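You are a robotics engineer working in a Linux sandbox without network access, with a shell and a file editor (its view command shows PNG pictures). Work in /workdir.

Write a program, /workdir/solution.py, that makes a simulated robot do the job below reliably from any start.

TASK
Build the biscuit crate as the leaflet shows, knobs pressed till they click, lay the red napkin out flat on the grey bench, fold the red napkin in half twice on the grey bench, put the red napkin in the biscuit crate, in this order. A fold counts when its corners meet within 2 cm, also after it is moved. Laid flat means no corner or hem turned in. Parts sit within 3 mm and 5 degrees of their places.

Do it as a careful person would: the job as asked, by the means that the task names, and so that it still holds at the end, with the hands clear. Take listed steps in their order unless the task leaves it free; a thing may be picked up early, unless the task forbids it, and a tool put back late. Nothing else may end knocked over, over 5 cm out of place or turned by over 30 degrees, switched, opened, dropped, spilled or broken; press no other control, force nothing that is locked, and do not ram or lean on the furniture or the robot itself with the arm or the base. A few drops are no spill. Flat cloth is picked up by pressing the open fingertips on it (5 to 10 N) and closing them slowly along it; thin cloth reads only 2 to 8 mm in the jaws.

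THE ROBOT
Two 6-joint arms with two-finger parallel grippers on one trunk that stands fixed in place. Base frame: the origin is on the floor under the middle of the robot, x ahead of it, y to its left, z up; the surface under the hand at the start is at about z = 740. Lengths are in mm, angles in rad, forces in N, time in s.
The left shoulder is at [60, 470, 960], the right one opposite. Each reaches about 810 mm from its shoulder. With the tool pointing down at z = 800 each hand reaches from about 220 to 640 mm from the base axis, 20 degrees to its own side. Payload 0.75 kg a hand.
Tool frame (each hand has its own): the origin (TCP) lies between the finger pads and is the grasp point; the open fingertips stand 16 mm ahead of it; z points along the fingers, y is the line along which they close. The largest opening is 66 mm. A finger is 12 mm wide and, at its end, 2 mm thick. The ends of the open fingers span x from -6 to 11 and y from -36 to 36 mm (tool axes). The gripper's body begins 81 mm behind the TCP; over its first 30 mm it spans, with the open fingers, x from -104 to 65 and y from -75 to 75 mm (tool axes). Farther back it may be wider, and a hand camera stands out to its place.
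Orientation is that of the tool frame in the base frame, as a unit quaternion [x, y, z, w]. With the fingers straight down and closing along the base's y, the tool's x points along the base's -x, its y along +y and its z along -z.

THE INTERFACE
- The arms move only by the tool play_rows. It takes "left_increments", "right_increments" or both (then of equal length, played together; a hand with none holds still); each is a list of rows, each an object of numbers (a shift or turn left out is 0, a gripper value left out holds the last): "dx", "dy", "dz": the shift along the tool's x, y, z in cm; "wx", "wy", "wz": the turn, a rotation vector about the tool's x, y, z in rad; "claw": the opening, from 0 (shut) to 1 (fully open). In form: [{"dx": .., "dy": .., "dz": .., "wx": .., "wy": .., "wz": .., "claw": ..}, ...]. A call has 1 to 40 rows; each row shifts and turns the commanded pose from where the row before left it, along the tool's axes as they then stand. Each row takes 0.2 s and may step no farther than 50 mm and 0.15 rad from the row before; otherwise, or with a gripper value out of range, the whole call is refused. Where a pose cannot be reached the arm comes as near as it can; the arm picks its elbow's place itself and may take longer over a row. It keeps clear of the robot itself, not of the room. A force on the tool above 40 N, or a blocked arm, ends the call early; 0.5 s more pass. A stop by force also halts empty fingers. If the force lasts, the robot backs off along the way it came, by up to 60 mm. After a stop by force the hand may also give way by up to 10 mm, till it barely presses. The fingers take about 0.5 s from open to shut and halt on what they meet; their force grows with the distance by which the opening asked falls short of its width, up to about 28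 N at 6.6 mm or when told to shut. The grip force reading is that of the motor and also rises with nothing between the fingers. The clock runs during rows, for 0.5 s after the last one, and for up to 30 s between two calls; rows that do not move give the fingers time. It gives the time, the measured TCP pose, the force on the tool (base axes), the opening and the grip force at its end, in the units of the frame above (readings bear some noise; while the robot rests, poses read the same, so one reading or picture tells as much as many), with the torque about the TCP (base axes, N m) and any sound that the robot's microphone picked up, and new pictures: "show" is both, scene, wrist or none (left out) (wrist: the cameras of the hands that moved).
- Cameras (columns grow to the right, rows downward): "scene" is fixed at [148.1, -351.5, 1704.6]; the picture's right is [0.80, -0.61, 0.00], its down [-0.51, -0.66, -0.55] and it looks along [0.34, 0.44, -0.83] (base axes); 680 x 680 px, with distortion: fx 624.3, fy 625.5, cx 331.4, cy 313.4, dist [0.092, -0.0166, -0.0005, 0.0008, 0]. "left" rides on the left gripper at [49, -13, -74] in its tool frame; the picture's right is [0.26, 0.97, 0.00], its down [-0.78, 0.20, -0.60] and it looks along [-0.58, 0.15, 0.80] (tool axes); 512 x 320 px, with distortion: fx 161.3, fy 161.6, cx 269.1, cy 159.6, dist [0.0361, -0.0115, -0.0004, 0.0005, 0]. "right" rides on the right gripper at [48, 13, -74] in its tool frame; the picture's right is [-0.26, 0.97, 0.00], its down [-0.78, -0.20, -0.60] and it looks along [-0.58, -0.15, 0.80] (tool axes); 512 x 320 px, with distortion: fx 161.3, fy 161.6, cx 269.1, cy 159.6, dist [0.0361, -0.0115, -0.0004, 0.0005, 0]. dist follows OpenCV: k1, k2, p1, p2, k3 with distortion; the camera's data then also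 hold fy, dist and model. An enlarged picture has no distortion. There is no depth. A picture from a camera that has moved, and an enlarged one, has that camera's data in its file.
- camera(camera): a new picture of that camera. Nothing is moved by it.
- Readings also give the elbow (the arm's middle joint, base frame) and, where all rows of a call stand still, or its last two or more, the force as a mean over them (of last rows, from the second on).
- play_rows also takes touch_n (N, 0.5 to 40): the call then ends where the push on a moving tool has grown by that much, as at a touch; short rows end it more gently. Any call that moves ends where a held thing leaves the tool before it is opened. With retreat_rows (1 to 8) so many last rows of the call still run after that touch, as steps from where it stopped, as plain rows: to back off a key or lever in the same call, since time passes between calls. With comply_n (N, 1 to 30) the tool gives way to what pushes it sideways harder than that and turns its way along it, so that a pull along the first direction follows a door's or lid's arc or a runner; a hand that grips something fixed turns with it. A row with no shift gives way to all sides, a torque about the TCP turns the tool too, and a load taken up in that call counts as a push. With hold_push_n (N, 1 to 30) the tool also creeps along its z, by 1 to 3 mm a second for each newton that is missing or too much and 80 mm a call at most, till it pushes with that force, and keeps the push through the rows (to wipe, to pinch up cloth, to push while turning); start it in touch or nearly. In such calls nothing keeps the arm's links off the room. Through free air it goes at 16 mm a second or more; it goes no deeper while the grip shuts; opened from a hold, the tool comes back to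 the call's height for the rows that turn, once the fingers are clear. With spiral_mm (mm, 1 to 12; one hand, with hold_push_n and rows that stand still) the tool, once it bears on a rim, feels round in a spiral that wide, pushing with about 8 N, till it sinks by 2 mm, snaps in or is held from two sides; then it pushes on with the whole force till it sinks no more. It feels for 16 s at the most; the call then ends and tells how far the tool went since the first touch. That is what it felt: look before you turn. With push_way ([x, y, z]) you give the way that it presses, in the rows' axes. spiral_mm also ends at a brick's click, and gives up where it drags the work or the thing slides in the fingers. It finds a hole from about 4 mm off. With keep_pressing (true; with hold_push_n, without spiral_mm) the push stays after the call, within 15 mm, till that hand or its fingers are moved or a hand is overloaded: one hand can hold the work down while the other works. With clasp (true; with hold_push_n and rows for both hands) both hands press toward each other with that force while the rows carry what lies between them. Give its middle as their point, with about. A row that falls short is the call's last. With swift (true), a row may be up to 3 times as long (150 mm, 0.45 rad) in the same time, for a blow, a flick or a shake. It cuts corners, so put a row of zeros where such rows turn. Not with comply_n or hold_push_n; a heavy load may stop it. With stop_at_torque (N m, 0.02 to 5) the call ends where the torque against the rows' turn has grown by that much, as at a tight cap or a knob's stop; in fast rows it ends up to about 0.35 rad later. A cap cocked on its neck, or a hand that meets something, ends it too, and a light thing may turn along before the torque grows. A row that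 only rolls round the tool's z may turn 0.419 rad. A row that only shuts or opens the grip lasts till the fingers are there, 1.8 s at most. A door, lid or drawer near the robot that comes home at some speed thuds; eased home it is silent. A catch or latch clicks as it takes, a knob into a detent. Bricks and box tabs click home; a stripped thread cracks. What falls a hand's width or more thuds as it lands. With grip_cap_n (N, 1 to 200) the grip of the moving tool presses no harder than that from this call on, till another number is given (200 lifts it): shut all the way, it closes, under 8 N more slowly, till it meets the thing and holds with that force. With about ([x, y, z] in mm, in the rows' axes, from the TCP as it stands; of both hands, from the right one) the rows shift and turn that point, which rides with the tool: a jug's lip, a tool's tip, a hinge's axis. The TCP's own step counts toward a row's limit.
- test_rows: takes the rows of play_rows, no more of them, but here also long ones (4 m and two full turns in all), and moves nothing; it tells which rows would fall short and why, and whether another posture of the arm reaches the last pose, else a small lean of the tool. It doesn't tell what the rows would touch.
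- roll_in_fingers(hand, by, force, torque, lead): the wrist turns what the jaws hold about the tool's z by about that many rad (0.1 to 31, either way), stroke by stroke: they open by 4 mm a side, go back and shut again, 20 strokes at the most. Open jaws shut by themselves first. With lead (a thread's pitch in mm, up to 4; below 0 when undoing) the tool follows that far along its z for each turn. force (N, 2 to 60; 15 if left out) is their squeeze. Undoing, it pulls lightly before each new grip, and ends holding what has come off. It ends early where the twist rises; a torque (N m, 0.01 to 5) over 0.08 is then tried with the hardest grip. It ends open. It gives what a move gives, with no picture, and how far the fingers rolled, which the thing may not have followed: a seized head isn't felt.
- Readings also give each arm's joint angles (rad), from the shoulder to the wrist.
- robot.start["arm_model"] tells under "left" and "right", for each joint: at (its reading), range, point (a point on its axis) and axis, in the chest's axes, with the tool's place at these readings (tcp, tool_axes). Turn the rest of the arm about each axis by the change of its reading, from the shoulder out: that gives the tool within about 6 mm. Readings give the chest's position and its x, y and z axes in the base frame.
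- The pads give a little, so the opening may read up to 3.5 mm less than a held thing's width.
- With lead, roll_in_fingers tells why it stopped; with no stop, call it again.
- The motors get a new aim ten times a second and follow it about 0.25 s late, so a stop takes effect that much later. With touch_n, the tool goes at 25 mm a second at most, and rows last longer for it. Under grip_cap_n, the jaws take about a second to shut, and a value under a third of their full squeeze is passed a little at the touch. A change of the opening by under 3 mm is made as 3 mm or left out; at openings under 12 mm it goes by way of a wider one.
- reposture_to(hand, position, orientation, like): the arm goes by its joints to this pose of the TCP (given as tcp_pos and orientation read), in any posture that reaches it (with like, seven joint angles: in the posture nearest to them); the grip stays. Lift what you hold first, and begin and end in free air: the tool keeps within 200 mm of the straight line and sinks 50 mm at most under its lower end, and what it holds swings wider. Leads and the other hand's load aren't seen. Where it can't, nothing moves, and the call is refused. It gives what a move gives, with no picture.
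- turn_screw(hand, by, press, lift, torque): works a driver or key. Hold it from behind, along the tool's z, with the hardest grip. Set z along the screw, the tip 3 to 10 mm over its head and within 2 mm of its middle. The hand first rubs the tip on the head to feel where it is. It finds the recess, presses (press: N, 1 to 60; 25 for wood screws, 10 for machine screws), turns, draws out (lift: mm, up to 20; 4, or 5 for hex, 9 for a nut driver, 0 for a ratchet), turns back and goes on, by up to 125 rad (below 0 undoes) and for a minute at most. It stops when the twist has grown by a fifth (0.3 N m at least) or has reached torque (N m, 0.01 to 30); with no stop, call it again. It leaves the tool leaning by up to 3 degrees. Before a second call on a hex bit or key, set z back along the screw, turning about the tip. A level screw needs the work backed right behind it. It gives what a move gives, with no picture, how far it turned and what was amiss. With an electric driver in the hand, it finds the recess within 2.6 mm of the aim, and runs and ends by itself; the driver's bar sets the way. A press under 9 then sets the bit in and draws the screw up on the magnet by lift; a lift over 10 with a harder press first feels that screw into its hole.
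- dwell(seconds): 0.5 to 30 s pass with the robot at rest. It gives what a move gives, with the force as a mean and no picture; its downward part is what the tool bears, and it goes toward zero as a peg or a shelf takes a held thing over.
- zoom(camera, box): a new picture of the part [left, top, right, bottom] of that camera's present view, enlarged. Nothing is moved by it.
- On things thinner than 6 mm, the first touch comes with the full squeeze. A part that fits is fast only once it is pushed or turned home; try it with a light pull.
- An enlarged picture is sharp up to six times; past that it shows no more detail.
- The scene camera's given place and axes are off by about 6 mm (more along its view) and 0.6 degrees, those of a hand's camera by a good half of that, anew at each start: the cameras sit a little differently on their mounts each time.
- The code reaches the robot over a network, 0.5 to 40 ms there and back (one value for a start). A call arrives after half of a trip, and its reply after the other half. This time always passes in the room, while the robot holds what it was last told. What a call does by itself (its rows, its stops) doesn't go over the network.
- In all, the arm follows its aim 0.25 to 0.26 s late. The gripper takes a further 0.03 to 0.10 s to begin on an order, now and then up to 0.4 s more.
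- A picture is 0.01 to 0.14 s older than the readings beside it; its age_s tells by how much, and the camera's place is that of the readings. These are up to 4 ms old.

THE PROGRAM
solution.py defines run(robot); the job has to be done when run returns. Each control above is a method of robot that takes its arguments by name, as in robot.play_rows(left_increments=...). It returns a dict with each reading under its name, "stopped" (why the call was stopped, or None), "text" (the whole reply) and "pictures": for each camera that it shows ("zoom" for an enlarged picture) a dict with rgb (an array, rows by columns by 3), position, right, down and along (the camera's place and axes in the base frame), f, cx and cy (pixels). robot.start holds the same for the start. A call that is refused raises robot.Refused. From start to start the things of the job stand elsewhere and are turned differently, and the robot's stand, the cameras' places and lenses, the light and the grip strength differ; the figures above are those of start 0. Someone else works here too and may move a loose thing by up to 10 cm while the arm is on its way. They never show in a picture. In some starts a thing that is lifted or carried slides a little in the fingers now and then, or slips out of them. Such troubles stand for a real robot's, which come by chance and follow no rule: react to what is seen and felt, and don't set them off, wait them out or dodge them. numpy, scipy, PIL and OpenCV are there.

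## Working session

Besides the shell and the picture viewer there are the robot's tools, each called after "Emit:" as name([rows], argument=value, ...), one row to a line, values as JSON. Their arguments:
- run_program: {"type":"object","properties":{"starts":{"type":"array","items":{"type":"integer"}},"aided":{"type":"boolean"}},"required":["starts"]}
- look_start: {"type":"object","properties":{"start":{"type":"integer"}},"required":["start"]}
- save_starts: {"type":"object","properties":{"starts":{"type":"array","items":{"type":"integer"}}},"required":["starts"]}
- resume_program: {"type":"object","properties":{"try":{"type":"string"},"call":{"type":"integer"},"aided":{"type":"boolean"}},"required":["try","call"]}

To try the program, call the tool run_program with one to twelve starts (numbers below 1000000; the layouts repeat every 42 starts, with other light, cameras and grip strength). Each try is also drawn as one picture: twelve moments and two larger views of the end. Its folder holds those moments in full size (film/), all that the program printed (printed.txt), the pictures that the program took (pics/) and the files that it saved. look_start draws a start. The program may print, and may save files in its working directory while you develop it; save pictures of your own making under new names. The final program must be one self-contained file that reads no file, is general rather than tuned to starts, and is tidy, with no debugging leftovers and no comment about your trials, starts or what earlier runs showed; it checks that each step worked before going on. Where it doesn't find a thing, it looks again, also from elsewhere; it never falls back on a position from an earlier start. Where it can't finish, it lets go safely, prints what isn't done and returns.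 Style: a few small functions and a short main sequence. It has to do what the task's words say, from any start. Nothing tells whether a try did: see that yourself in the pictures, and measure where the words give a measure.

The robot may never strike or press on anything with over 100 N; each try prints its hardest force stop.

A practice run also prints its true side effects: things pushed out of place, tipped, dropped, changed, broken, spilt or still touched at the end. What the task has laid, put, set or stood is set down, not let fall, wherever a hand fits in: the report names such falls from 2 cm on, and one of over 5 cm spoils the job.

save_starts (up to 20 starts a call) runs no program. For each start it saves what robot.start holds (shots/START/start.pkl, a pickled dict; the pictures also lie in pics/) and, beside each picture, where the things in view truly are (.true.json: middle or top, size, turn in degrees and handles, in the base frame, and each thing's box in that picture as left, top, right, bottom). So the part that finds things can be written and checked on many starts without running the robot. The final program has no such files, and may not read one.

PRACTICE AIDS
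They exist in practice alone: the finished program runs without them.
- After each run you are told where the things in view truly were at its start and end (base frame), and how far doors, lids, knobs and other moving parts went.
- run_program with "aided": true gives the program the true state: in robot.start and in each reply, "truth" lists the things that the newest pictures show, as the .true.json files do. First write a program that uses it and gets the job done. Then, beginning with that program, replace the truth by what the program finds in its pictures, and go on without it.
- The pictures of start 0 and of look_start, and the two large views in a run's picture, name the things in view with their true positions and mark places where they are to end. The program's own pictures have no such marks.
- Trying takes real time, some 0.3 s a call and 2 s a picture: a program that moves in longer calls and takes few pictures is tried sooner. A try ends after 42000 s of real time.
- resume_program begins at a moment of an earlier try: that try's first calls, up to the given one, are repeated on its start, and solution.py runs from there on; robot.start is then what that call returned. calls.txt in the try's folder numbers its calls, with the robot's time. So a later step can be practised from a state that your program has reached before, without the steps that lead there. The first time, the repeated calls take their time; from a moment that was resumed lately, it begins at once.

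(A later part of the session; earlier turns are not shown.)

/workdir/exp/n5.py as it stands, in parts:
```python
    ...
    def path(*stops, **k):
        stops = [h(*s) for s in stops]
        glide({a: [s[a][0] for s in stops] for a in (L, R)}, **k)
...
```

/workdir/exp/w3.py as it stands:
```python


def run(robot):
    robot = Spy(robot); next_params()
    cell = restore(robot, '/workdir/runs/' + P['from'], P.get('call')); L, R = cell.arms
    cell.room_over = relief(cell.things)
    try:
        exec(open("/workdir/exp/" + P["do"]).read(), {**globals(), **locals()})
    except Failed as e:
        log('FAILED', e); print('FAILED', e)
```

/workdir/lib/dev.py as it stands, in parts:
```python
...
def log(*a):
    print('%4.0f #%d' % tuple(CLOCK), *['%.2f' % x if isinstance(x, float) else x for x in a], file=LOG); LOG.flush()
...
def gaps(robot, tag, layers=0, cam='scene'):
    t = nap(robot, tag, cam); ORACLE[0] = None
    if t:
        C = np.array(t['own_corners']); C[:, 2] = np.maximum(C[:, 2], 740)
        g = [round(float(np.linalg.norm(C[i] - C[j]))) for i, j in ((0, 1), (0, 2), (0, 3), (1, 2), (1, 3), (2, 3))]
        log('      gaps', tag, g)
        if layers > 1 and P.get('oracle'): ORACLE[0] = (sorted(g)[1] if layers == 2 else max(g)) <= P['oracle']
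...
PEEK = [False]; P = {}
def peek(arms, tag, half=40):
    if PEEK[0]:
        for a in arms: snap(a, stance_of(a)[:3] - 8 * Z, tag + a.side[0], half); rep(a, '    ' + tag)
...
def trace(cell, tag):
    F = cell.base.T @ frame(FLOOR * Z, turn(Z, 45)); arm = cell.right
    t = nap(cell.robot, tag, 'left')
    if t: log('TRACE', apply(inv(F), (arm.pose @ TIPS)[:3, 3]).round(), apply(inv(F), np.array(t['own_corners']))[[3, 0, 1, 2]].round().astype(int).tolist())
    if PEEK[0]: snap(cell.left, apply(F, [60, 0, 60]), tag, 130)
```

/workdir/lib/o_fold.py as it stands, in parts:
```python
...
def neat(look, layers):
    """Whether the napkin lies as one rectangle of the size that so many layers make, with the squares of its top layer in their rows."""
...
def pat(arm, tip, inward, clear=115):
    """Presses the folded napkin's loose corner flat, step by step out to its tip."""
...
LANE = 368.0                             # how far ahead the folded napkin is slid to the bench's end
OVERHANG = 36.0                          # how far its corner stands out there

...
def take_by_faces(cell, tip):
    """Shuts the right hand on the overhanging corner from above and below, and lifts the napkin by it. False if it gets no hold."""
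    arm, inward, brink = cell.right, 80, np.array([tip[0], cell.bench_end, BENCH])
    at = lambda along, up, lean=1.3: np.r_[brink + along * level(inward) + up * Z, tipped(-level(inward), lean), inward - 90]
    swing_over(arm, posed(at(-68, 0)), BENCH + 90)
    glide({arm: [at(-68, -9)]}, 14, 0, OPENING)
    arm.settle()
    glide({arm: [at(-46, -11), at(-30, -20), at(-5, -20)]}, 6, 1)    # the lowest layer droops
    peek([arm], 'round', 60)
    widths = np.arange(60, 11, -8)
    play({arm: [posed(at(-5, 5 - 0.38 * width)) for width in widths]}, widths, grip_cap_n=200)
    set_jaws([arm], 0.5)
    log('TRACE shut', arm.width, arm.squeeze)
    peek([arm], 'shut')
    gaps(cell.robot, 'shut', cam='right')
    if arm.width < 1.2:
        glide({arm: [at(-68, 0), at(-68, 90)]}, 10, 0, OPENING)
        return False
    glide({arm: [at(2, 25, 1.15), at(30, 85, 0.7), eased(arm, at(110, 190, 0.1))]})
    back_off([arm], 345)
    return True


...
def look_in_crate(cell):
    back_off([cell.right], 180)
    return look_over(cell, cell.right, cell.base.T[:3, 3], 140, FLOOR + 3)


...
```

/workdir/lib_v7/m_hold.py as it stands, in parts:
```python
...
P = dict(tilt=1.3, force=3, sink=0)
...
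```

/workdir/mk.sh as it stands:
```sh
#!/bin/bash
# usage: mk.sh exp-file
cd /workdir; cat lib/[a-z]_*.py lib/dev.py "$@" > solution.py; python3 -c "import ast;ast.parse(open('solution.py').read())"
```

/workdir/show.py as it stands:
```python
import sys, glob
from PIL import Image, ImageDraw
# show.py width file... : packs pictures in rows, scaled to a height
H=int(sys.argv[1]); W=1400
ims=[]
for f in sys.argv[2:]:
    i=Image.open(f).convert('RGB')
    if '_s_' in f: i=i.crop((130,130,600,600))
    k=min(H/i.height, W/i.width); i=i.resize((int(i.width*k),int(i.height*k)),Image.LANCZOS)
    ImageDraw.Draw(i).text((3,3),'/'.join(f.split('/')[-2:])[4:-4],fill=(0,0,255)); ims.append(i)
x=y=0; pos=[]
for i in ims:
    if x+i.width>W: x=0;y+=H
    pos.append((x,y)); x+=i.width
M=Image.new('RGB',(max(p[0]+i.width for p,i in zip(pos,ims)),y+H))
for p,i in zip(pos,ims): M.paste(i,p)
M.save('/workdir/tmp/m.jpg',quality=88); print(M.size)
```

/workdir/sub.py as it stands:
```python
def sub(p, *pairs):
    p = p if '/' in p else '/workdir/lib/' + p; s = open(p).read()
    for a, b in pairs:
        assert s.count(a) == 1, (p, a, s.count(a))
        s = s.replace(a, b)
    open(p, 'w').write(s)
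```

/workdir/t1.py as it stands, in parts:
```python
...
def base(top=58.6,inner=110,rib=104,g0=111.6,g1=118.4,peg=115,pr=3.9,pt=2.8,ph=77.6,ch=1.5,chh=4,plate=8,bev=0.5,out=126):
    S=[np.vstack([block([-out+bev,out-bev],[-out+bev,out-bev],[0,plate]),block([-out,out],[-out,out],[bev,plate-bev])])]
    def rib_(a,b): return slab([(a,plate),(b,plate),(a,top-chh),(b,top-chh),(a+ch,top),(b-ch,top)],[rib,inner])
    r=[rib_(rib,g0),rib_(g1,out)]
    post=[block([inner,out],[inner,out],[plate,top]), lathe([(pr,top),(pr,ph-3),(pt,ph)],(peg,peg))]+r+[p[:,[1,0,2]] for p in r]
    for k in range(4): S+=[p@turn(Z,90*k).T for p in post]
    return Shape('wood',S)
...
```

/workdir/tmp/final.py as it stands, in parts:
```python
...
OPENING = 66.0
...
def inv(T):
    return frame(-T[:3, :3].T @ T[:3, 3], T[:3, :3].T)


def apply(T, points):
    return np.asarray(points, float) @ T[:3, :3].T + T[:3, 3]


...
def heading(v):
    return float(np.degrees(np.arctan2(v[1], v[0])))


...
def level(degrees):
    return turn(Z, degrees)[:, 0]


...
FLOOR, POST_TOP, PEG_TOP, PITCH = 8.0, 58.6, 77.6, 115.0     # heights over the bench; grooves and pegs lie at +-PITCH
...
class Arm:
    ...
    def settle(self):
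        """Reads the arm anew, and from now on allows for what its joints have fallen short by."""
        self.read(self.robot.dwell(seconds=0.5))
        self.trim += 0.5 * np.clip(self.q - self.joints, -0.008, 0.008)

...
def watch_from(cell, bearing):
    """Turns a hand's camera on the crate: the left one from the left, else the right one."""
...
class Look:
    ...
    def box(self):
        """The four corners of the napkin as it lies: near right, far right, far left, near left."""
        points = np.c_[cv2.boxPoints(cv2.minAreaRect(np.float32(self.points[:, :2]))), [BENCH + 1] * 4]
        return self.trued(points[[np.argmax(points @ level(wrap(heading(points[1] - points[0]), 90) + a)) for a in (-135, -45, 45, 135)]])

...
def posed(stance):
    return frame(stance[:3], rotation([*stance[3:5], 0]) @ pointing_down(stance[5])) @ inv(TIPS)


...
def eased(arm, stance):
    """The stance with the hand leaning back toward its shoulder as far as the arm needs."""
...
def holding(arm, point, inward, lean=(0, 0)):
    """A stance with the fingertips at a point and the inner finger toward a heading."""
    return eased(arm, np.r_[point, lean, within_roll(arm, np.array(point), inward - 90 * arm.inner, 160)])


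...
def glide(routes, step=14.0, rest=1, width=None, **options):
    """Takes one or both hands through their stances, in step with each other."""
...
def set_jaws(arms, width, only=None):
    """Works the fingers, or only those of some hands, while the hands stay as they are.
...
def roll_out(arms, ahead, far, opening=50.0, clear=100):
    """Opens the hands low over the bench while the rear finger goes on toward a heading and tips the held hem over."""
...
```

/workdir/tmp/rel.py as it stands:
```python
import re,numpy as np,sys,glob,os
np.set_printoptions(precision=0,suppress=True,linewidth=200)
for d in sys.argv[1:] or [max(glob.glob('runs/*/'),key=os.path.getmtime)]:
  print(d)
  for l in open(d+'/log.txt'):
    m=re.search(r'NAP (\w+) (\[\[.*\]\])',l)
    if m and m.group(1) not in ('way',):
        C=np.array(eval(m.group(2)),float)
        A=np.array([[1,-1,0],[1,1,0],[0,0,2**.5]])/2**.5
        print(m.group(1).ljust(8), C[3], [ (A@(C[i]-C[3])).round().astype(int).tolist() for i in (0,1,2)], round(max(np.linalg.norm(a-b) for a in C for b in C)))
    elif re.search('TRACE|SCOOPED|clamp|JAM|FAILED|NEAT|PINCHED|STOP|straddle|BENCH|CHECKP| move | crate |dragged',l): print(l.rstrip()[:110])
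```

View /workdir/tmp/m.jpg

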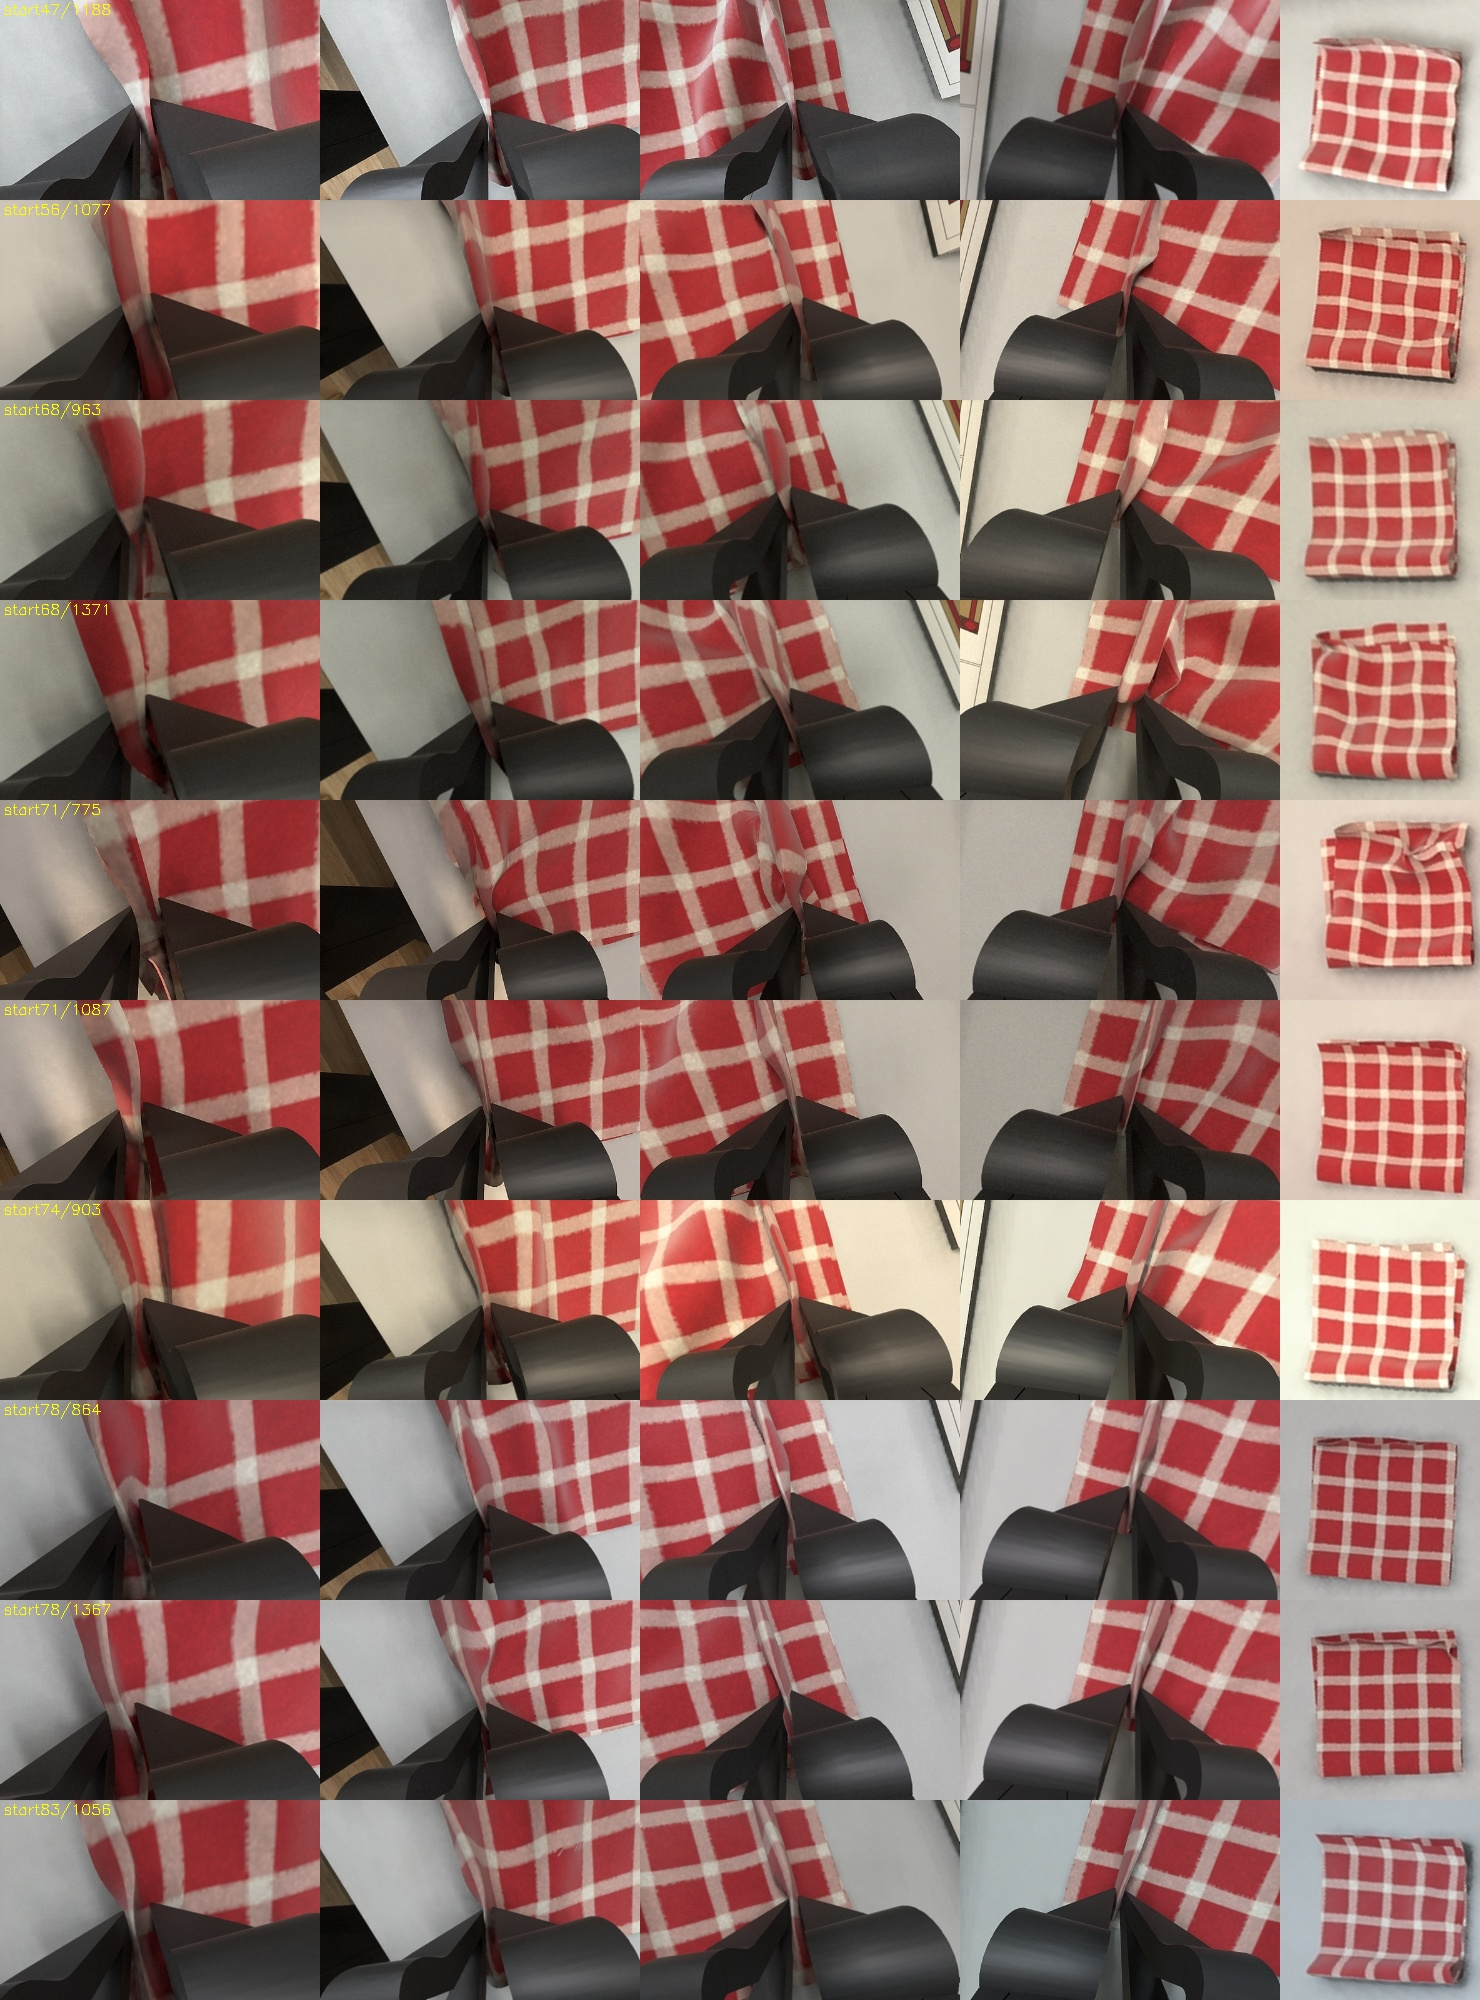

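```bash
cd /workdir && grep -E "TRACE hang|BENCH" runs/158_start{78,71}/log.txt; cat > tmp/e.py <<'E'
import sys; sys.path.insert(0,'/workdir')
from sub import sub
sub('lib/o_fold.py',
("""    glide({arm: [at(-68, -9)]}, 14, 0, OPENING)
    arm.settle()
    glide({arm: [at(-46, -11), at(-30, -20), at(-5, -20)]}, 6, 1)    # the lowest layer droops
""","""    glide({arm: [at(-68, -5)]}, 14, 0, OPENING)
    arm.settle()
    glide({arm: [at(-50, -5), at(-34, -8), at(2, -8)]}, 6, 1)    # the lowest layer droops
"""),
("posed(at(-5, 5 - 0.38 * width))","posed(at(0.1 * width - 4, 4 - 0.18 * width))"),
("OVERHANG = 36.0","OVERHANG = 40.0"))
E
python3 tmp/e.py; cat > exp/d_f5.py <<'E'
PEEK[0] = True
arm = cell.right; arm.inner = 1
take_by_faces(cell, np.array(P.get('tip', [367., -610, 741])))
gaps(cell.robot, 'hang')
inward = lambda: heading(cell.base.T[:, 0]) + P.get('way', 135)
route = lambda *stops: {arm: [holding(arm, cell.base.T[:3, 3] + along * level(inward()) + (FLOOR + up) * Z, inward()) for along, up in stops]}
if P.get('flip'): arm.inner = -1
watch_from(cell, 100)
glide(route((70, 337), (85, 232)), 14, 3)
trace(cell, 'way')
for stops in P['lay']:
    glide(route(*stops), 8, 2)
    trace(cell, 'way')
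gaps(cell.robot, 'laid', cam='right')
peek([arm], 'laid', 70)
roll_out([arm], inward() + 180, *P['roll'], 180)
look = look_in_crate(cell)
gaps(cell.robot, 'in', 4, 'right'); neat(look, 4)
E
grep -n "inner" lib/o_fold.py; python3 - <<'E'
import pickle
st=pickle.load(open('/workdir/runs/158_start78/ahead918.pkl','rb')); print([a['inner'] for a in st['arms']], st['end'])
E
sed -n 940,950p runs/158_start78/calls.txt | cut -c1-120
```

```text
runs/158_start78/log.txt:1202 #918 BENCH END -584.50 0.33
runs/158_start78/log.txt:1205 #922 TRACE hang over [ 447.2 -140.7  741. ] 121.78
runs/158_start78/log.txt:1229 #935 TRACE hang over [ 369.3 -398.6  741. ] 89.92
runs/158_start78/log.txt:1250 #947 TRACE hang over [ 368.4 -620.3  741. ] 89.62
runs/158_start71/log.txt:1665 #1152 BENCH END -580.00 0.35
runs/158_start71/log.txt:1668 #1156 TRACE hang over [ 411.  -135.4  741. ] 99.06
runs/158_start71/log.txt:1693 #1169 TRACE hang over [ 368.8 -393.   741. ] 90.21
runs/158_start71/log.txt:1714 #1181 TRACE hang over [ 369.6 -617.5  741. ] 91.19
40:        _, stances[arm], arm.inner = footing(cell, arm, end - 20 * side * across, heading(across) - 90, 44, [side], -side * np.arange(0.1, 0.65, 0.1))
129:    slide({arm: [holding(arm, spot + k * by, heading(lead - arm.shoulder) + 90 * arm.inner) for k in np.linspace(0, 1, 5)]}, 4)
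[-1, 1] -584.5
940 1237.3 s play_rows
941 1245.3 s play_rows
942 1247.0 s play_rows
943 1248.1 s play_rows
944 1249.3 s reposture_to
945 1250.4 s play_rows
946 1250.4 s zoom
947 1250.5 s camera
948 1252.4 s reposture_to
949 1253.5 s play_rows
950 1255.5 s play_rows
```

```bash
cd /workdir && cat > tmp/pp.py <<'E'
import json,sys
base=json.loads(sys.argv[1]); json.dump([{**base,**json.loads(a)} for a in sys.argv[2:]],open('/workdir/tmp/params.json','w'))
E
python3 tmp/pp.py '{"from":"158_start78/ahead918.pkl","call":947,"do":"d_f5.py","oracle":70,"tip":[368.4,-620,741]}' '{"lay":[[[85,202],[50,150]],[[5,98]],[[-40,50]],[[-66,20]],[[-84,3]]],"roll":[6,30]}'; ./mk.sh exp/w3.py
```

```text
(no output)
```

Emit:
resume_program(try="158_start78", call=947, aided=true)

```text
start 78: the program ran to its end; ended at 1305 s after 42 calls; force stops 1, the hardest at 50 N; side effects: none; picture: runs/159_start78/film.png
truly, at the start (base frame, mm): crate base middle [430.0, 54.0, 779.0], turned -111.0 degrees; green fir side middle [475.0, 405.0, 773.0], turned 0.0 degrees; red star side middle [475.0, 370.0, 773.0], turned 0.0 degrees; cream arched side middle [475.0, 335.0, 784.0], turned 0.0 degrees; green fir side middle [475.0, 300.0, 773.0], turned 0.0 degrees; handle rail middle [475.0, 486.0, 781.0], turned 0.0 degrees; handle rail middle [475.0, 443.0, 781.0], turned 0.0 degrees; red corner knob middle [297.0, 308.0, 759.0], turned 26.0 degrees; red corner knob middle [285.0, 261.0, 751.0], turned -15.0 degrees; red corner knob middle [267.0, 405.0, 751.0], turned -137.0 degrees; red corner knob middle [499.0, 269.0, 753.0], turned -71.0 degrees; red napkin middle [435.0, -219.0, 757.0], its own corners [[403.0, -262.0, 741.0], [344.0, -197.0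, 741.0], [428.0, -112.0, 741.0], [533.0, -303.0, 741.0]], 34% lying open; grey bench top [645.0, 30.0, 740.0], turned 90.0 degrees; biscuit crate top [430.0, 54.0, 749.0], turned -111.0 degrees; crate parts board middle [450.0, 390.0, 750.0], turned -90.0 degrees
truly, at the end (base frame, mm): crate base middle [640.0, -374.0, 779.0], turned -91.0 degrees; green fir side middle [637.0, -489.0, 775.0], turned 179.0 degrees; red star side middle [526.0, -371.0, 775.0], turned -91.0 degrees; cream arched side middle [755.0, -377.0, 786.0], turned 88.0 degrees; green fir side middle [643.0, -259.0, 775.0], turned -1.0 degrees; handle rail middle [638.0, -489.0, 822.0], turned 179.0 degrees; handle rail middle [644.0, -259.0, 822.0], turned -2.0 degrees; red corner knob middle [523.0, -486.0, 823.0], turned 23.0 degrees; red corner knob middle [758.0, -262.0, 823.0], turned 66.0 degrees; red corner knob middle [528.0, -256.0, 823.0], turned 3.0 degrees; red corner knob middle [753.0, -492.0, 823.0], turned 103.0 degrees; red napkin middle [648.0, -387.0, 754.0], its own corners [[724.0, -445.0, 770.0], [734.0, -453.0, 752.0], [739.0, -459.0, 751.0], [719.0, -446.0, 770.0]], 26% lying open; grey bench top [645.0, 30.0, 740.0], turned 90.0 degrees; biscuit crate top [640.0, -374.0, 749.0], turned -91.0 degrees
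```

```bash
cd /workdir; python3 tmp/rel.py | tail -30; d=$(ls -td runs/*/|head -1); python3 show.py 280 $d/p*.jpg $d/v*.jpg
```

```text
runs/159_start78/
1253 #948    TRUTH crate parts board [449. 390. 750.]
1253 #948    TRUTH crate base [ 640. -367.  779.]
1270 #956 TRACE shut 3.60 6.50
shut     [ 369. -610.  755.] [[-1, 0, -1], [1, 1, -2], [4, 1, -4]] 7
hang     [ 392. -474. 1112.] [[0, -1, 1], [2, -2, 1], [7, -1, 2]] 7
1285 #964 TRACE [ -1.  85. 231.] [[0, 89, 257], [0, 88, 258], [1, 87, 259], [6, 85, 261]]
1288 #967 TRACE [  0.  52. 149.] [[3, 56, 176], [2, 55, 177], [4, 54, 178], [9, 52, 180]]
1291 #970 TRACE [-1.  6. 97.] [[0, 10, 124], [0, 9, 125], [1, 8, 125], [6, 6, 128]]
1294 #973 TRACE [ -2. -38.  48.] [[-3, -31, 73], [-4, -32, 74], [-2, -33, 75], [3, -35, 78]]
1296 #976 TRACE [ -1. -64.  20.] [[-4, -56, 44], [-4, -58, 45], [-1, -58, 47], [1, -60, 49]]
1298 #979 TRACE [  2. -82.   8.] [[-1, -73, 31], [2, -74, 31], [4, -74, 33], [3, -75, 35]]
laid     [ 685. -423.  779.] [[1, 2, 0], [1, 4, 2], [2, 4, 4]] 6
1305 #988    crate in look 0.60
in       [ 719. -446.  770.] [[3, 4, 0], [16, 6, -18], [23, 5, -19]] 30
1305 #989 NEAT 4 [0.3 5.8 7.1 8.8] squares 20 regular 17 [7.1 7.7 7.8 9.1 9.2 9.6]
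(1344, 1120)
```

View /workdir/tmp/m.jpg

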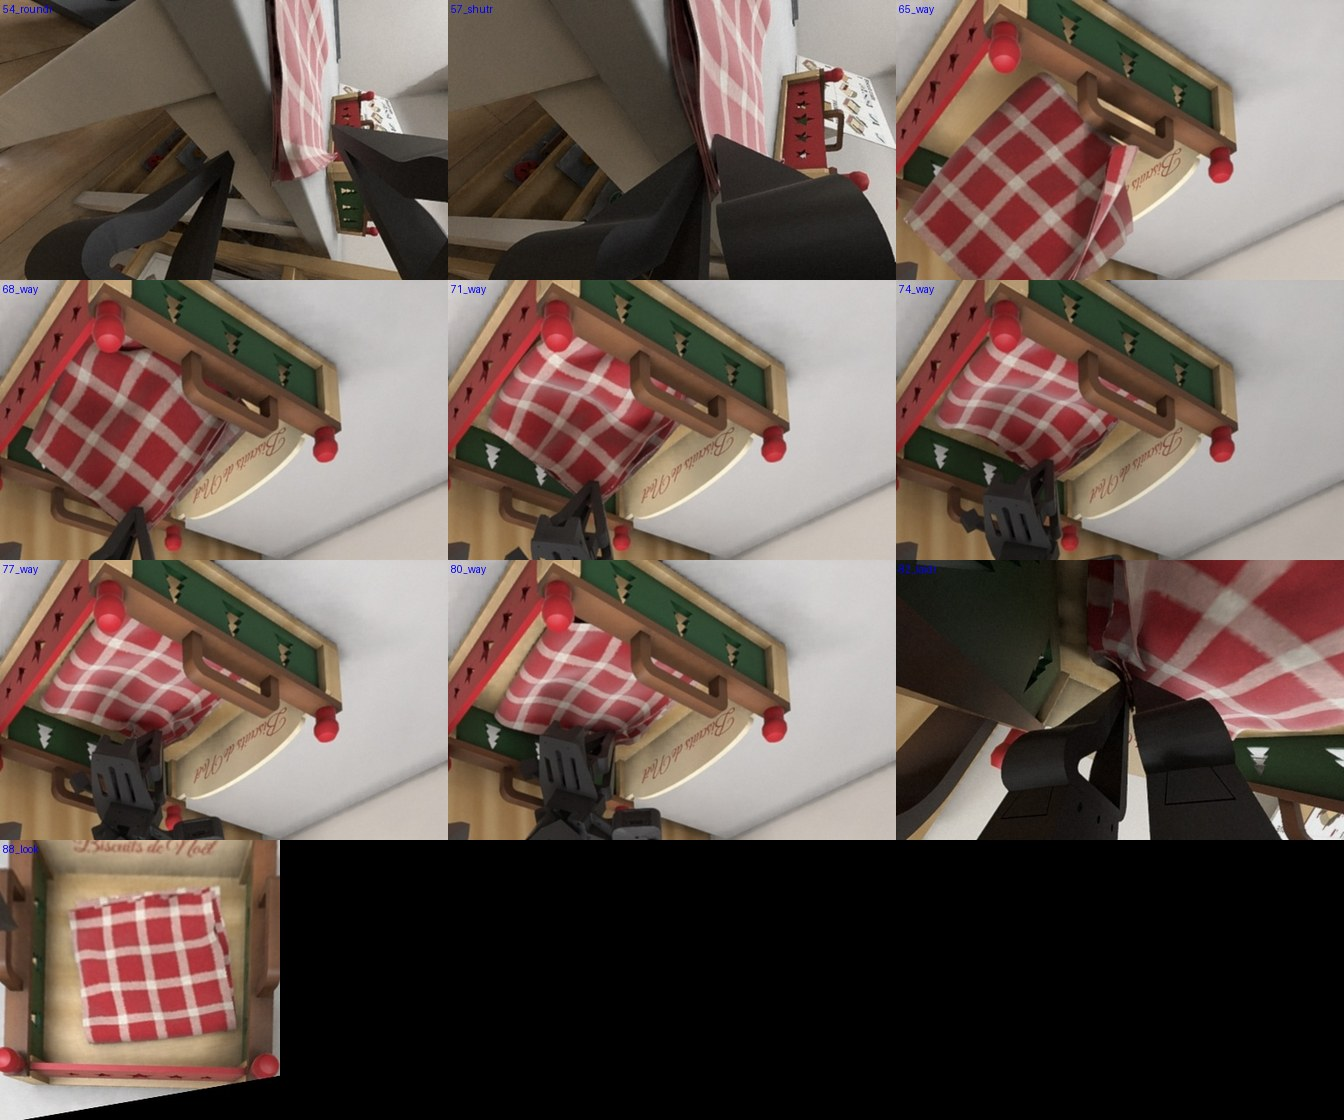

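```bash
cd /workdir && grep -n "STOP" runs/159_start78/log.txt | cut -c1-150; tail -14 runs/159_start78/calls.txt; cat >> exp/d_f5.py <<'E'
if P.get('pat', 1):
    tip = apply(cell.base.T, np.clip(apply(inv(cell.base.T), look.box()[1]), -84, 84)) + FLOOR * Z
    arm.inner = 1
    pat(arm, tip, heading(cell.base.T[:, 0]) + 135, 180)
    look = look_in_crate(cell); neat(look, 4)
E
sed -i "s/^    trace(cell, 'way')/    if P.get('trace'): trace(cell, 'way')/; s/^trace(cell, 'way')//; s/^watch_from/if P.get('trace'): watch_from/" exp/d_f5.py
python3 tmp/pp.py '{"from":"158_start78/ahead918.pkl","call":947,"do":"d_f5.py","oracle":70,"tip":[368.4,-620,741]}' '{"lay":[[[85,202],[56,150],[15,98],[-26,50],[-52,20],[-70,5]]],"roll":[6,24]}' '{"flip":1,"lay":[[[85,202],[56,150],[15,98],[-26,50],[-52,20],[-64,12]]],"roll":[6,24]}'; ./mk.sh exp/w3.py
```

```text
976 1296.1 s camera
977 1296.1 s zoom
978 1297.8 s play_rows
979 1297.9 s camera
980 1297.9 s zoom
981 1297.9 s camera
982 1298.0 s zoom
983 1299.7 s play_rows
984 1302.1 s play_rows
985 1302.8 s play_rows
986 1304.3 s reposture_to
987 1305.2 s play_rows
988 1305.2 s zoom
989 1305.4 s camera
```

Emit:
resume_program(try="158_start78", call=947, aided=true)

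```text
start 78: the program ran to its end; ended at 1324 s after 41 calls; force stops 0; side effects: none; picture: runs/160_start78/film.png
truly, at the start (base frame, mm): crate base middle [430.0, 54.0, 779.0], turned -111.0 degrees; green fir side middle [475.0, 405.0, 773.0], turned 0.0 degrees; red star side middle [475.0, 370.0, 773.0], turned 0.0 degrees; cream arched side middle [475.0, 335.0, 784.0], turned 0.0 degrees; green fir side middle [475.0, 300.0, 773.0], turned 0.0 degrees; handle rail middle [475.0, 486.0, 781.0], turned 0.0 degrees; handle rail middle [475.0, 443.0, 781.0], turned 0.0 degrees; red corner knob middle [297.0, 308.0, 759.0], turned 26.0 degrees; red corner knob middle [285.0, 261.0, 751.0], turned -15.0 degrees; red corner knob middle [267.0, 405.0, 751.0], turned -137.0 degrees; red corner knob middle [499.0, 269.0, 753.0], turned -71.0 degrees; red napkin middle [435.0, -219.0, 757.0], its own corners [[403.0, -262.0, 741.0], [344.0, -197.0, 741.0], [428.0, -112.0, 741.0], [533.0, -303.0, 741.0]], 34% lying open; grey bench top [645.0, 30.0, 740.0], turned 90.0 degrees; biscuit crate top [430.0, 54.0, 749.0], turned -111.0 degrees; crate parts board middle [450.0, 390.0, 750.0], turned -90.0 degrees
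truly, at the end (base frame, mm): crate base middle [640.0, -368.0, 779.0], turned -91.0 degrees; green fir side middle [638.0, -483.0, 775.0], turned 179.0 degrees; red star side middle [525.0, -367.0, 775.0], turned -91.0 degrees; cream arched side middle [755.0, -369.0, 786.0], turned 89.0 degrees; green fir side middle [641.0, -253.0, 775.0], turned -1.0 degrees; handle rail middle [637.0, -483.0, 822.0], turned 179.0 degrees; handle rail middle [642.0, -253.0, 821.0], turned -1.0 degrees; red corner knob middle [523.0, -481.0, 823.0], turned 23.0 degrees; red corner knob middle [756.0, -255.0, 823.0], turned 67.0 degrees; red corner knob middle [526.0, -251.0, 823.0], turned 4.0 degrees; red corner knob middle [753.0, -485.0, 823.0], turned 104.0 degrees; red napkin middle [648.0, -379.0, 754.0], its own corners [[720.0, -448.0, 759.0], [728.0, -451.0, 752.0], [730.0, -464.0, 751.0], [722.0, -447.0, 760.0]], 25% lying open; grey bench top [645.0, 30.0, 740.0], turned 90.0 degrees; biscuit crate top [640.0, -368.0, 749.0], turned -91.0 degrees; crate parts board middle [449.0, 390.0, 750.0], turned -90.0 degrees
```

Emit:
resume_program(try="158_start78", call=947, aided=true)

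```text
start 78: the program ran to its end; ended at 1325 s after 41 calls; force stops 0; side effects: none; picture: runs/161_start78/film.png
truly, at the start (base frame, mm): crate base middle [430.0, 54.0, 779.0], turned -111.0 degrees; green fir side middle [475.0, 405.0, 773.0], turned 0.0 degrees; red star side middle [475.0, 370.0, 773.0], turned 0.0 degrees; cream arched side middle [475.0, 335.0, 784.0], turned 0.0 degrees; green fir side middle [475.0, 300.0, 773.0], turned 0.0 degrees; handle rail middle [475.0, 486.0, 781.0], turned 0.0 degrees; handle rail middle [475.0, 443.0, 781.0], turned 0.0 degrees; red corner knob middle [297.0, 308.0, 759.0], turned 26.0 degrees; red corner knob middle [285.0, 261.0, 751.0], turned -15.0 degrees; red corner knob middle [267.0, 405.0, 751.0], turned -137.0 degrees; red corner knob middle [499.0, 269.0, 753.0], turned -71.0 degrees; red napkin middle [435.0, -219.0, 757.0], its own corners [[403.0, -262.0, 741.0], [344.0, -197.0, 741.0], [428.0, -112.0, 741.0], [533.0, -303.0, 741.0]], 34% lying open; grey bench top [645.0, 30.0, 740.0], turned 90.0 degrees; biscuit crate top [430.0, 54.0, 749.0], turned -111.0 degrees; crate parts board middle [450.0, 390.0, 750.0], turned -90.0 degrees
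truly, at the end (base frame, mm): crate base middle [639.0, -420.0, 779.0], turned -94.0 degrees; green fir side middle [630.0, -535.0, 775.0], turned 176.0 degrees; red star side middle [524.0, -411.0, 775.0], turned -94.0 degrees; cream arched side middle [754.0, -427.0, 786.0], turned 86.0 degrees; green fir side middle [646.0, -306.0, 775.0], turned -4.0 degrees; handle rail middle [631.0, -534.0, 822.0], turned 176.0 degrees; handle rail middle [647.0, -306.0, 822.0], turned -4.0 degrees; red corner knob middle [516.0, -527.0, 823.0], turned 20.0 degrees; red corner knob middle [762.0, -314.0, 823.0], turned 63.0 degrees; red corner knob middle [532.0, -297.0, 823.0], turned 0.0 degrees; red corner knob middle [745.0, -543.0, 823.0], turned 101.0 degrees; red napkin middle [665.0, -409.0, 764.0], its own corners [[699.0, -501.0, 755.0], [702.0, -496.0, 760.0], [701.0, -495.0, 762.0], [699.0, -505.0, 751.0]], 18% lying open; grey bench top [645.0, 30.0, 740.0], turned 90.0 degrees; biscuit crate top [639.0, -420.0, 749.0], turned -94.0 degrees; crate parts board middle [449.0, 390.0, 750.0], turned -90.0 degrees
```

```bash
cd /workdir; python3 tmp/rel.py $(ls -td runs/*/|head -2|tac) | grep -v TRUTH; python3 show.py 280 $(for d in $(ls -td runs/*/|head -2|tac); do ls $d/p*laid*.jpg $d/v*.jpg; done)
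```

```text
runs/160_start78/
1270 #956 TRACE shut 3.60 6.90
shut     [ 369. -610.  754.] [[-1, 1, -2], [1, 1, -3], [4, 3, -5]] 7
hang     [ 393. -474. 1111.] [[0, -1, 1], [1, -1, 1], [6, -2, 2]] 7
laid     [ 677. -415.  783.] [[1, -2, -1], [1, 1, 1], [3, 4, 4]] 8
1298 #971    crate in look 0.74
in       [ 713. -441.  771.] [[5, -1, -7], [15, 5, -17], [25, -4, -20]] 33
1298 #972 NEAT 4 [ 0.   2.2  5.5 11.5] squares 20 regular 18 [ 7.1  8.3  8.4  9.   9.2 11.3]
patted   [ 722. -447.  760.] [[-1, -2, -1], [7, 1, -8], [18, -6, -9]] 21
1324 #988    crate in look 0.78
1324 #988 NEAT 4 [ 1.5  3.6  6.  12. ] squares 19 regular 18 [5.  5.7 6.5 6.7 7.9 9.9]
runs/161_start78/
1270 #956 TRACE shut 3.60 6.30
shut     [ 368. -610.  755.] [[-1, 1, -2], [1, 1, -2], [5, 2, -5]] 7
hang     [ 392. -474. 1112.] [[0, -1, 1], [2, -2, 0], [7, -1, 1]] 7
laid     [ 669. -419.  784.] [[-1, 1, -1], [-3, 3, -1], [-4, 0, -2]] 5
1300 #971    crate in look 0.34
in       [ 695. -500.  751.] [[-3, 3, 4], [-6, 8, 11], [-8, 8, 12]] 16
1300 #972 NEAT 4 [-14.8  -8.4  -1.9   4.5] squares 12 regular 7 [ 8.4  9.6 13.2 16.1 17.  21. ]
patted   [ 699. -505.  751.] [[-3, 3, 4], [-4, 8, 9], [-6, 8, 11]] 15
1325 #988    crate in look 0.35
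1325 #988 NEAT 4 [-15.4  -8.3  -2.7  10.2] squares 10 regular 5 [ 6.1  9.7 14.  18.7 19.  22.3]
(1008, 560)
```

View /workdir/tmp/m.jpg

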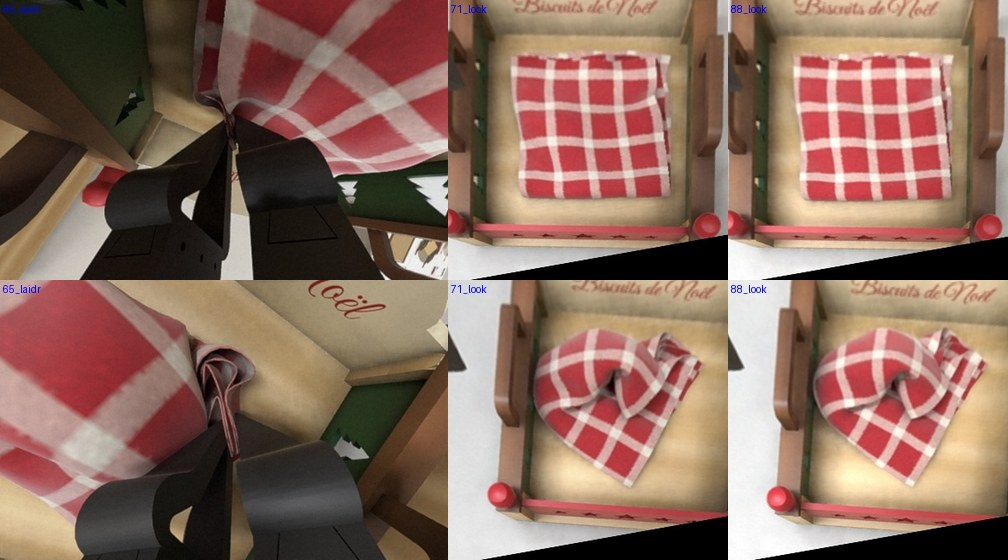

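```bash
cd /workdir && cat > tmp/e.py <<'E'
import sys; sys.path.insert(0,'/workdir')
from sub import sub
sub('lib/o_fold.py',
("""    set_jaws([arm], 0.5)
    log('TRACE shut'""","""    gaps(cell.robot, 'loose', cam='right')
    glide({arm: [at(*stop) for stop in P['curl']]}, 5, 1, P.get('loose'))
    gaps(cell.robot, 'curled', cam='right')
    peek([arm], 'curled')
    set_jaws([arm], 0.5)
    log('TRACE shut'"""),
("[at(2, 25, 1.15), at(30, 85, 0.7), eased(arm, at(110, 190, 0.1))]","[at(45, 85, 0.1), eased(arm, at(110, 190, 0.1))]"))
E
python3 tmp/e.py;  sed -i "s/^    m=re.search(r'NAP/    if 'TRUTH' in l: continue\n&/" tmp/rel.py; sed -i "s|^        A=np.array.*|        A=np.array([[1,-1,0],[1,1,0],[0,0,2**.5]])/2**.5 if C[3,1]>-520 or C[3,0]>500 else np.array([[0,-1,0],[1,0,0],[0,0,1]])|" tmp/rel.py
python3 tmp/pp.py '{"from":"158_start78/ahead918.pkl","call":947,"do":"d_f5.py","oracle":70,"tip":[368.4,-620,741]}' '{"curl":[[0,7,1.0],[6,11,0.55],[15,17,0.1]],"lay":[[[85,202],[56,150],[15,98],[-26,50],[-52,22],[-64,12]]],"roll":[10,28]}'; ./mk.sh exp/w3.py
```

```text
(no output)
```

Emit:
resume_program(try="158_start78", call=947, aided=true)

```text
start 78: the program ran to its end; ended at 1322 s after 45 calls; force stops 0; side effects: none; picture: runs/162_start78/film.png
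truly, at the start (base frame, mm): crate base middle [430.0, 54.0, 779.0], turned -111.0 degrees; green fir side middle [475.0, 405.0, 773.0], turned 0.0 degrees; red star side middle [475.0, 370.0, 773.0], turned 0.0 degrees; cream arched side middle [475.0, 335.0, 784.0], turned 0.0 degrees; green fir side middle [475.0, 300.0, 773.0], turned 0.0 degrees; handle rail middle [475.0, 486.0, 781.0], turned 0.0 degrees; handle rail middle [475.0, 443.0, 781.0], turned 0.0 degrees; red corner knob middle [297.0, 308.0, 759.0], turned 26.0 degrees; red corner knob middle [285.0, 261.0, 751.0], turned -15.0 degrees; red corner knob middle [267.0, 405.0, 751.0], turned -137.0 degrees; red corner knob middle [499.0, 269.0, 753.0], turned -71.0 degrees; red napkin middle [435.0, -219.0, 757.0], its own corners [[403.0, -262.0, 741.0], [344.0, -197.0, 741.0], [428.0, -112.0, 741.0], [533.0, -303.0, 741.0]], 34% lying open; grey bench top [645.0, 30.0, 740.0], turned 90.0 degrees; biscuit crate top [430.0, 54.0, 749.0], turned -111.0 degrees; crate parts board middle [450.0, 390.0, 750.0], turned -90.0 degrees
truly, at the end (base frame, mm): crate base middle [640.0, -368.0, 779.0], turned -91.0 degrees; green fir side middle [637.0, -483.0, 775.0], turned 179.0 degrees; red star side middle [525.0, -366.0, 775.0], turned -91.0 degrees; cream arched side middle [755.0, -369.0, 786.0], turned 89.0 degrees; green fir side middle [641.0, -253.0, 775.0], turned -1.0 degrees; handle rail middle [637.0, -483.0, 822.0], turned 179.0 degrees; handle rail middle [642.0, -253.0, 821.0], turned -1.0 degrees; red corner knob middle [523.0, -481.0, 823.0], turned 23.0 degrees; red corner knob middle [757.0, -255.0, 823.0], turned 66.0 degrees; red corner knob middle [527.0, -251.0, 823.0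], turned 3.0 degrees; red corner knob middle [753.0, -485.0, 823.0], turned 104.0 degrees; red napkin middle [652.0, -376.0, 753.0], its own corners [[719.0, -455.0, 753.0], [717.0, -458.0, 752.0], [725.0, -461.0, 751.0], [719.0, -453.0, 759.0]], 26% lying open; grey bench top [645.0, 30.0, 740.0], turned 90.0 degrees; biscuit crate top [640.0, -368.0, 749.0], turned -91.0 degrees; crate parts board middle [449.0, 390.0, 750.0], turned -90.0 degrees
```

```bash
cd /workdir; python3 tmp/rel.py | tail -30; d=$(ls -td runs/*/|head -1); python3 show.py 280 $d/p*.jpg $d/v*.jpg
```

```text
runs/162_start78/
loose    [ 368. -609.  752.] [[1, 2, -7], [2, 3, -8], [3, 6, -8]] 10
curled   [ 374. -569.  795.] [[6, -1, -4], [7, 1, -6], [8, 6, -11]] 15
1269 #960 TRACE shut 2.90 33.10
shut     [ 375. -567.  796.] [[4, -1, -4], [5, 1, -7], [5, 6, -11]] 13
hang     [ 390. -474. 1122.] [[1, -3, -4], [4, -2, -6], [8, 1, -10]] 13
laid     [ 666. -412.  795.] [[4, 0, -2], [5, 5, -3], [6, 11, -5]] 13
1297 #975    crate in look 0.79
in       [ 712. -450.  767.] [[1, -1, -3], [4, -1, -6], [11, 4, -13]] 18
1297 #976 NEAT 4 [2.8 5.  6.8 7.1] squares 20 regular 20 [5.6 5.7 6.1 6.4 7.1 8.1]
patted   [ 719. -453.  759.] [[1, -1, -6], [2, -5, -7], [10, -1, -8]] 13
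1322 #992    crate in look 0.76
1322 #992 NEAT 4 [-2.   2.6  6.2  7.2] squares 20 regular 19 [ 4.1  5.5  7.1  7.5  7.9 10.8]
(1344, 560)
```

View /workdir/tmp/m.jpg

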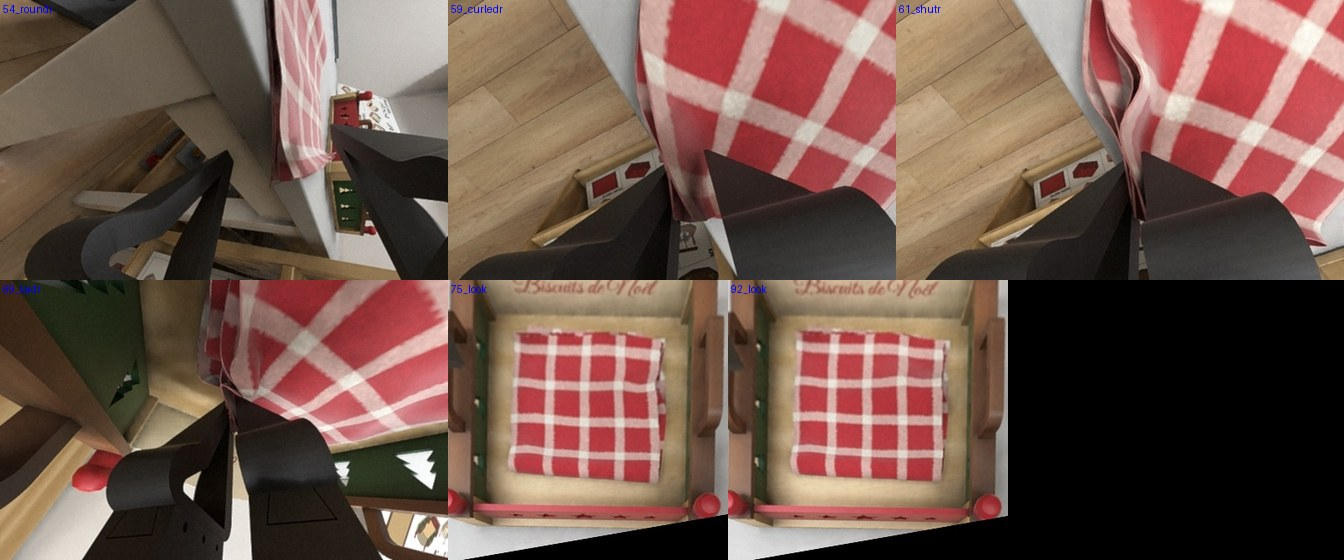

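```bash
cd /workdir && python3 tmp/pp.py '{"from":"158_start78/ahead918.pkl","call":947,"do":"d_f5.py","oracle":70,"tip":[368.4,-620,741],"lay":[[[85,198],[58,146],[20,96],[-18,50],[-44,24],[-56,14]]],"roll":[12,30]}' '{"curl":[[0,7,1.0],[6,11,0.55],[15,17,0.1],[24,22,-0.35]]}' '{"tip":[378,-620,741],"curl":[[0,7,1.0],[6,11,0.55],[15,17,0.1],[24,22,-0.35]]}'
```

```text
(no output)
```

Emit:
resume_program(try="158_start78", call=947, aided=true)

```text
start 78: the program ran to its end; ended at 1328 s after 45 calls; force stops 0; side effects: none; picture: runs/163_start78/film.png
truly, at the start (base frame, mm): crate base middle [430.0, 54.0, 779.0], turned -111.0 degrees; green fir side middle [475.0, 405.0, 773.0], turned 0.0 degrees; red star side middle [475.0, 370.0, 773.0], turned 0.0 degrees; cream arched side middle [475.0, 335.0, 784.0], turned 0.0 degrees; green fir side middle [475.0, 300.0, 773.0], turned 0.0 degrees; handle rail middle [475.0, 486.0, 781.0], turned 0.0 degrees; handle rail middle [475.0, 443.0, 781.0], turned 0.0 degrees; red corner knob middle [297.0, 308.0, 759.0], turned 26.0 degrees; red corner knob middle [285.0, 261.0, 751.0], turned -15.0 degrees; red corner knob middle [267.0, 405.0, 751.0], turned -137.0 degrees; red corner knob middle [499.0, 269.0, 753.0], turned -71.0 degrees; red napkin middle [435.0, -219.0, 757.0], its own corners [[403.0, -262.0, 741.0], [344.0, -197.0, 741.0], [428.0, -112.0, 741.0], [533.0, -303.0, 741.0]], 34% lying open; grey bench top [645.0, 30.0, 740.0], turned 90.0 degrees; biscuit crate top [430.0, 54.0, 749.0], turned -111.0 degrees; crate parts board middle [450.0, 390.0, 750.0], turned -90.0 degrees
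truly, at the end (base frame, mm): crate base middle [640.0, -367.0, 779.0], turned -91.0 degrees; green fir side middle [638.0, -482.0, 775.0], turned 179.0 degrees; red star side middle [525.0, -366.0, 775.0], turned -91.0 degrees; cream arched side middle [755.0, -369.0, 786.0], turned 89.0 degrees; green fir side middle [641.0, -252.0, 775.0], turned -1.0 degrees; handle rail middle [637.0, -483.0, 822.0], turned 179.0 degrees; handle rail middle [642.0, -252.0, 822.0], turned -1.0 degrees; red corner knob middle [523.0, -480.0, 823.0], turned 23.0 degrees; red corner knob middle [757.0, -254.0, 823.0], turned 67.0 degrees; red corner knob middle [527.0, -250.0, 823.0], turned 3.0 degrees; red corner knob middle [753.0, -484.0, 823.0], turned 104.0 degrees; red napkin middle [642.0, -366.0, 753.0], its own corners [[713.0, -449.0, 754.0], [714.0, -449.0, 752.0], [715.0, -445.0, 752.0], [711.0, -451.0, 756.0]], 26% lying open; grey bench top [645.0, 30.0, 740.0], turned 90.0 degrees; biscuit crate top [640.0, -367.0, 749.0], turned -91.0 degrees; crate parts board middle [449.0, 390.0, 750.0], turned -90.0 degrees
```

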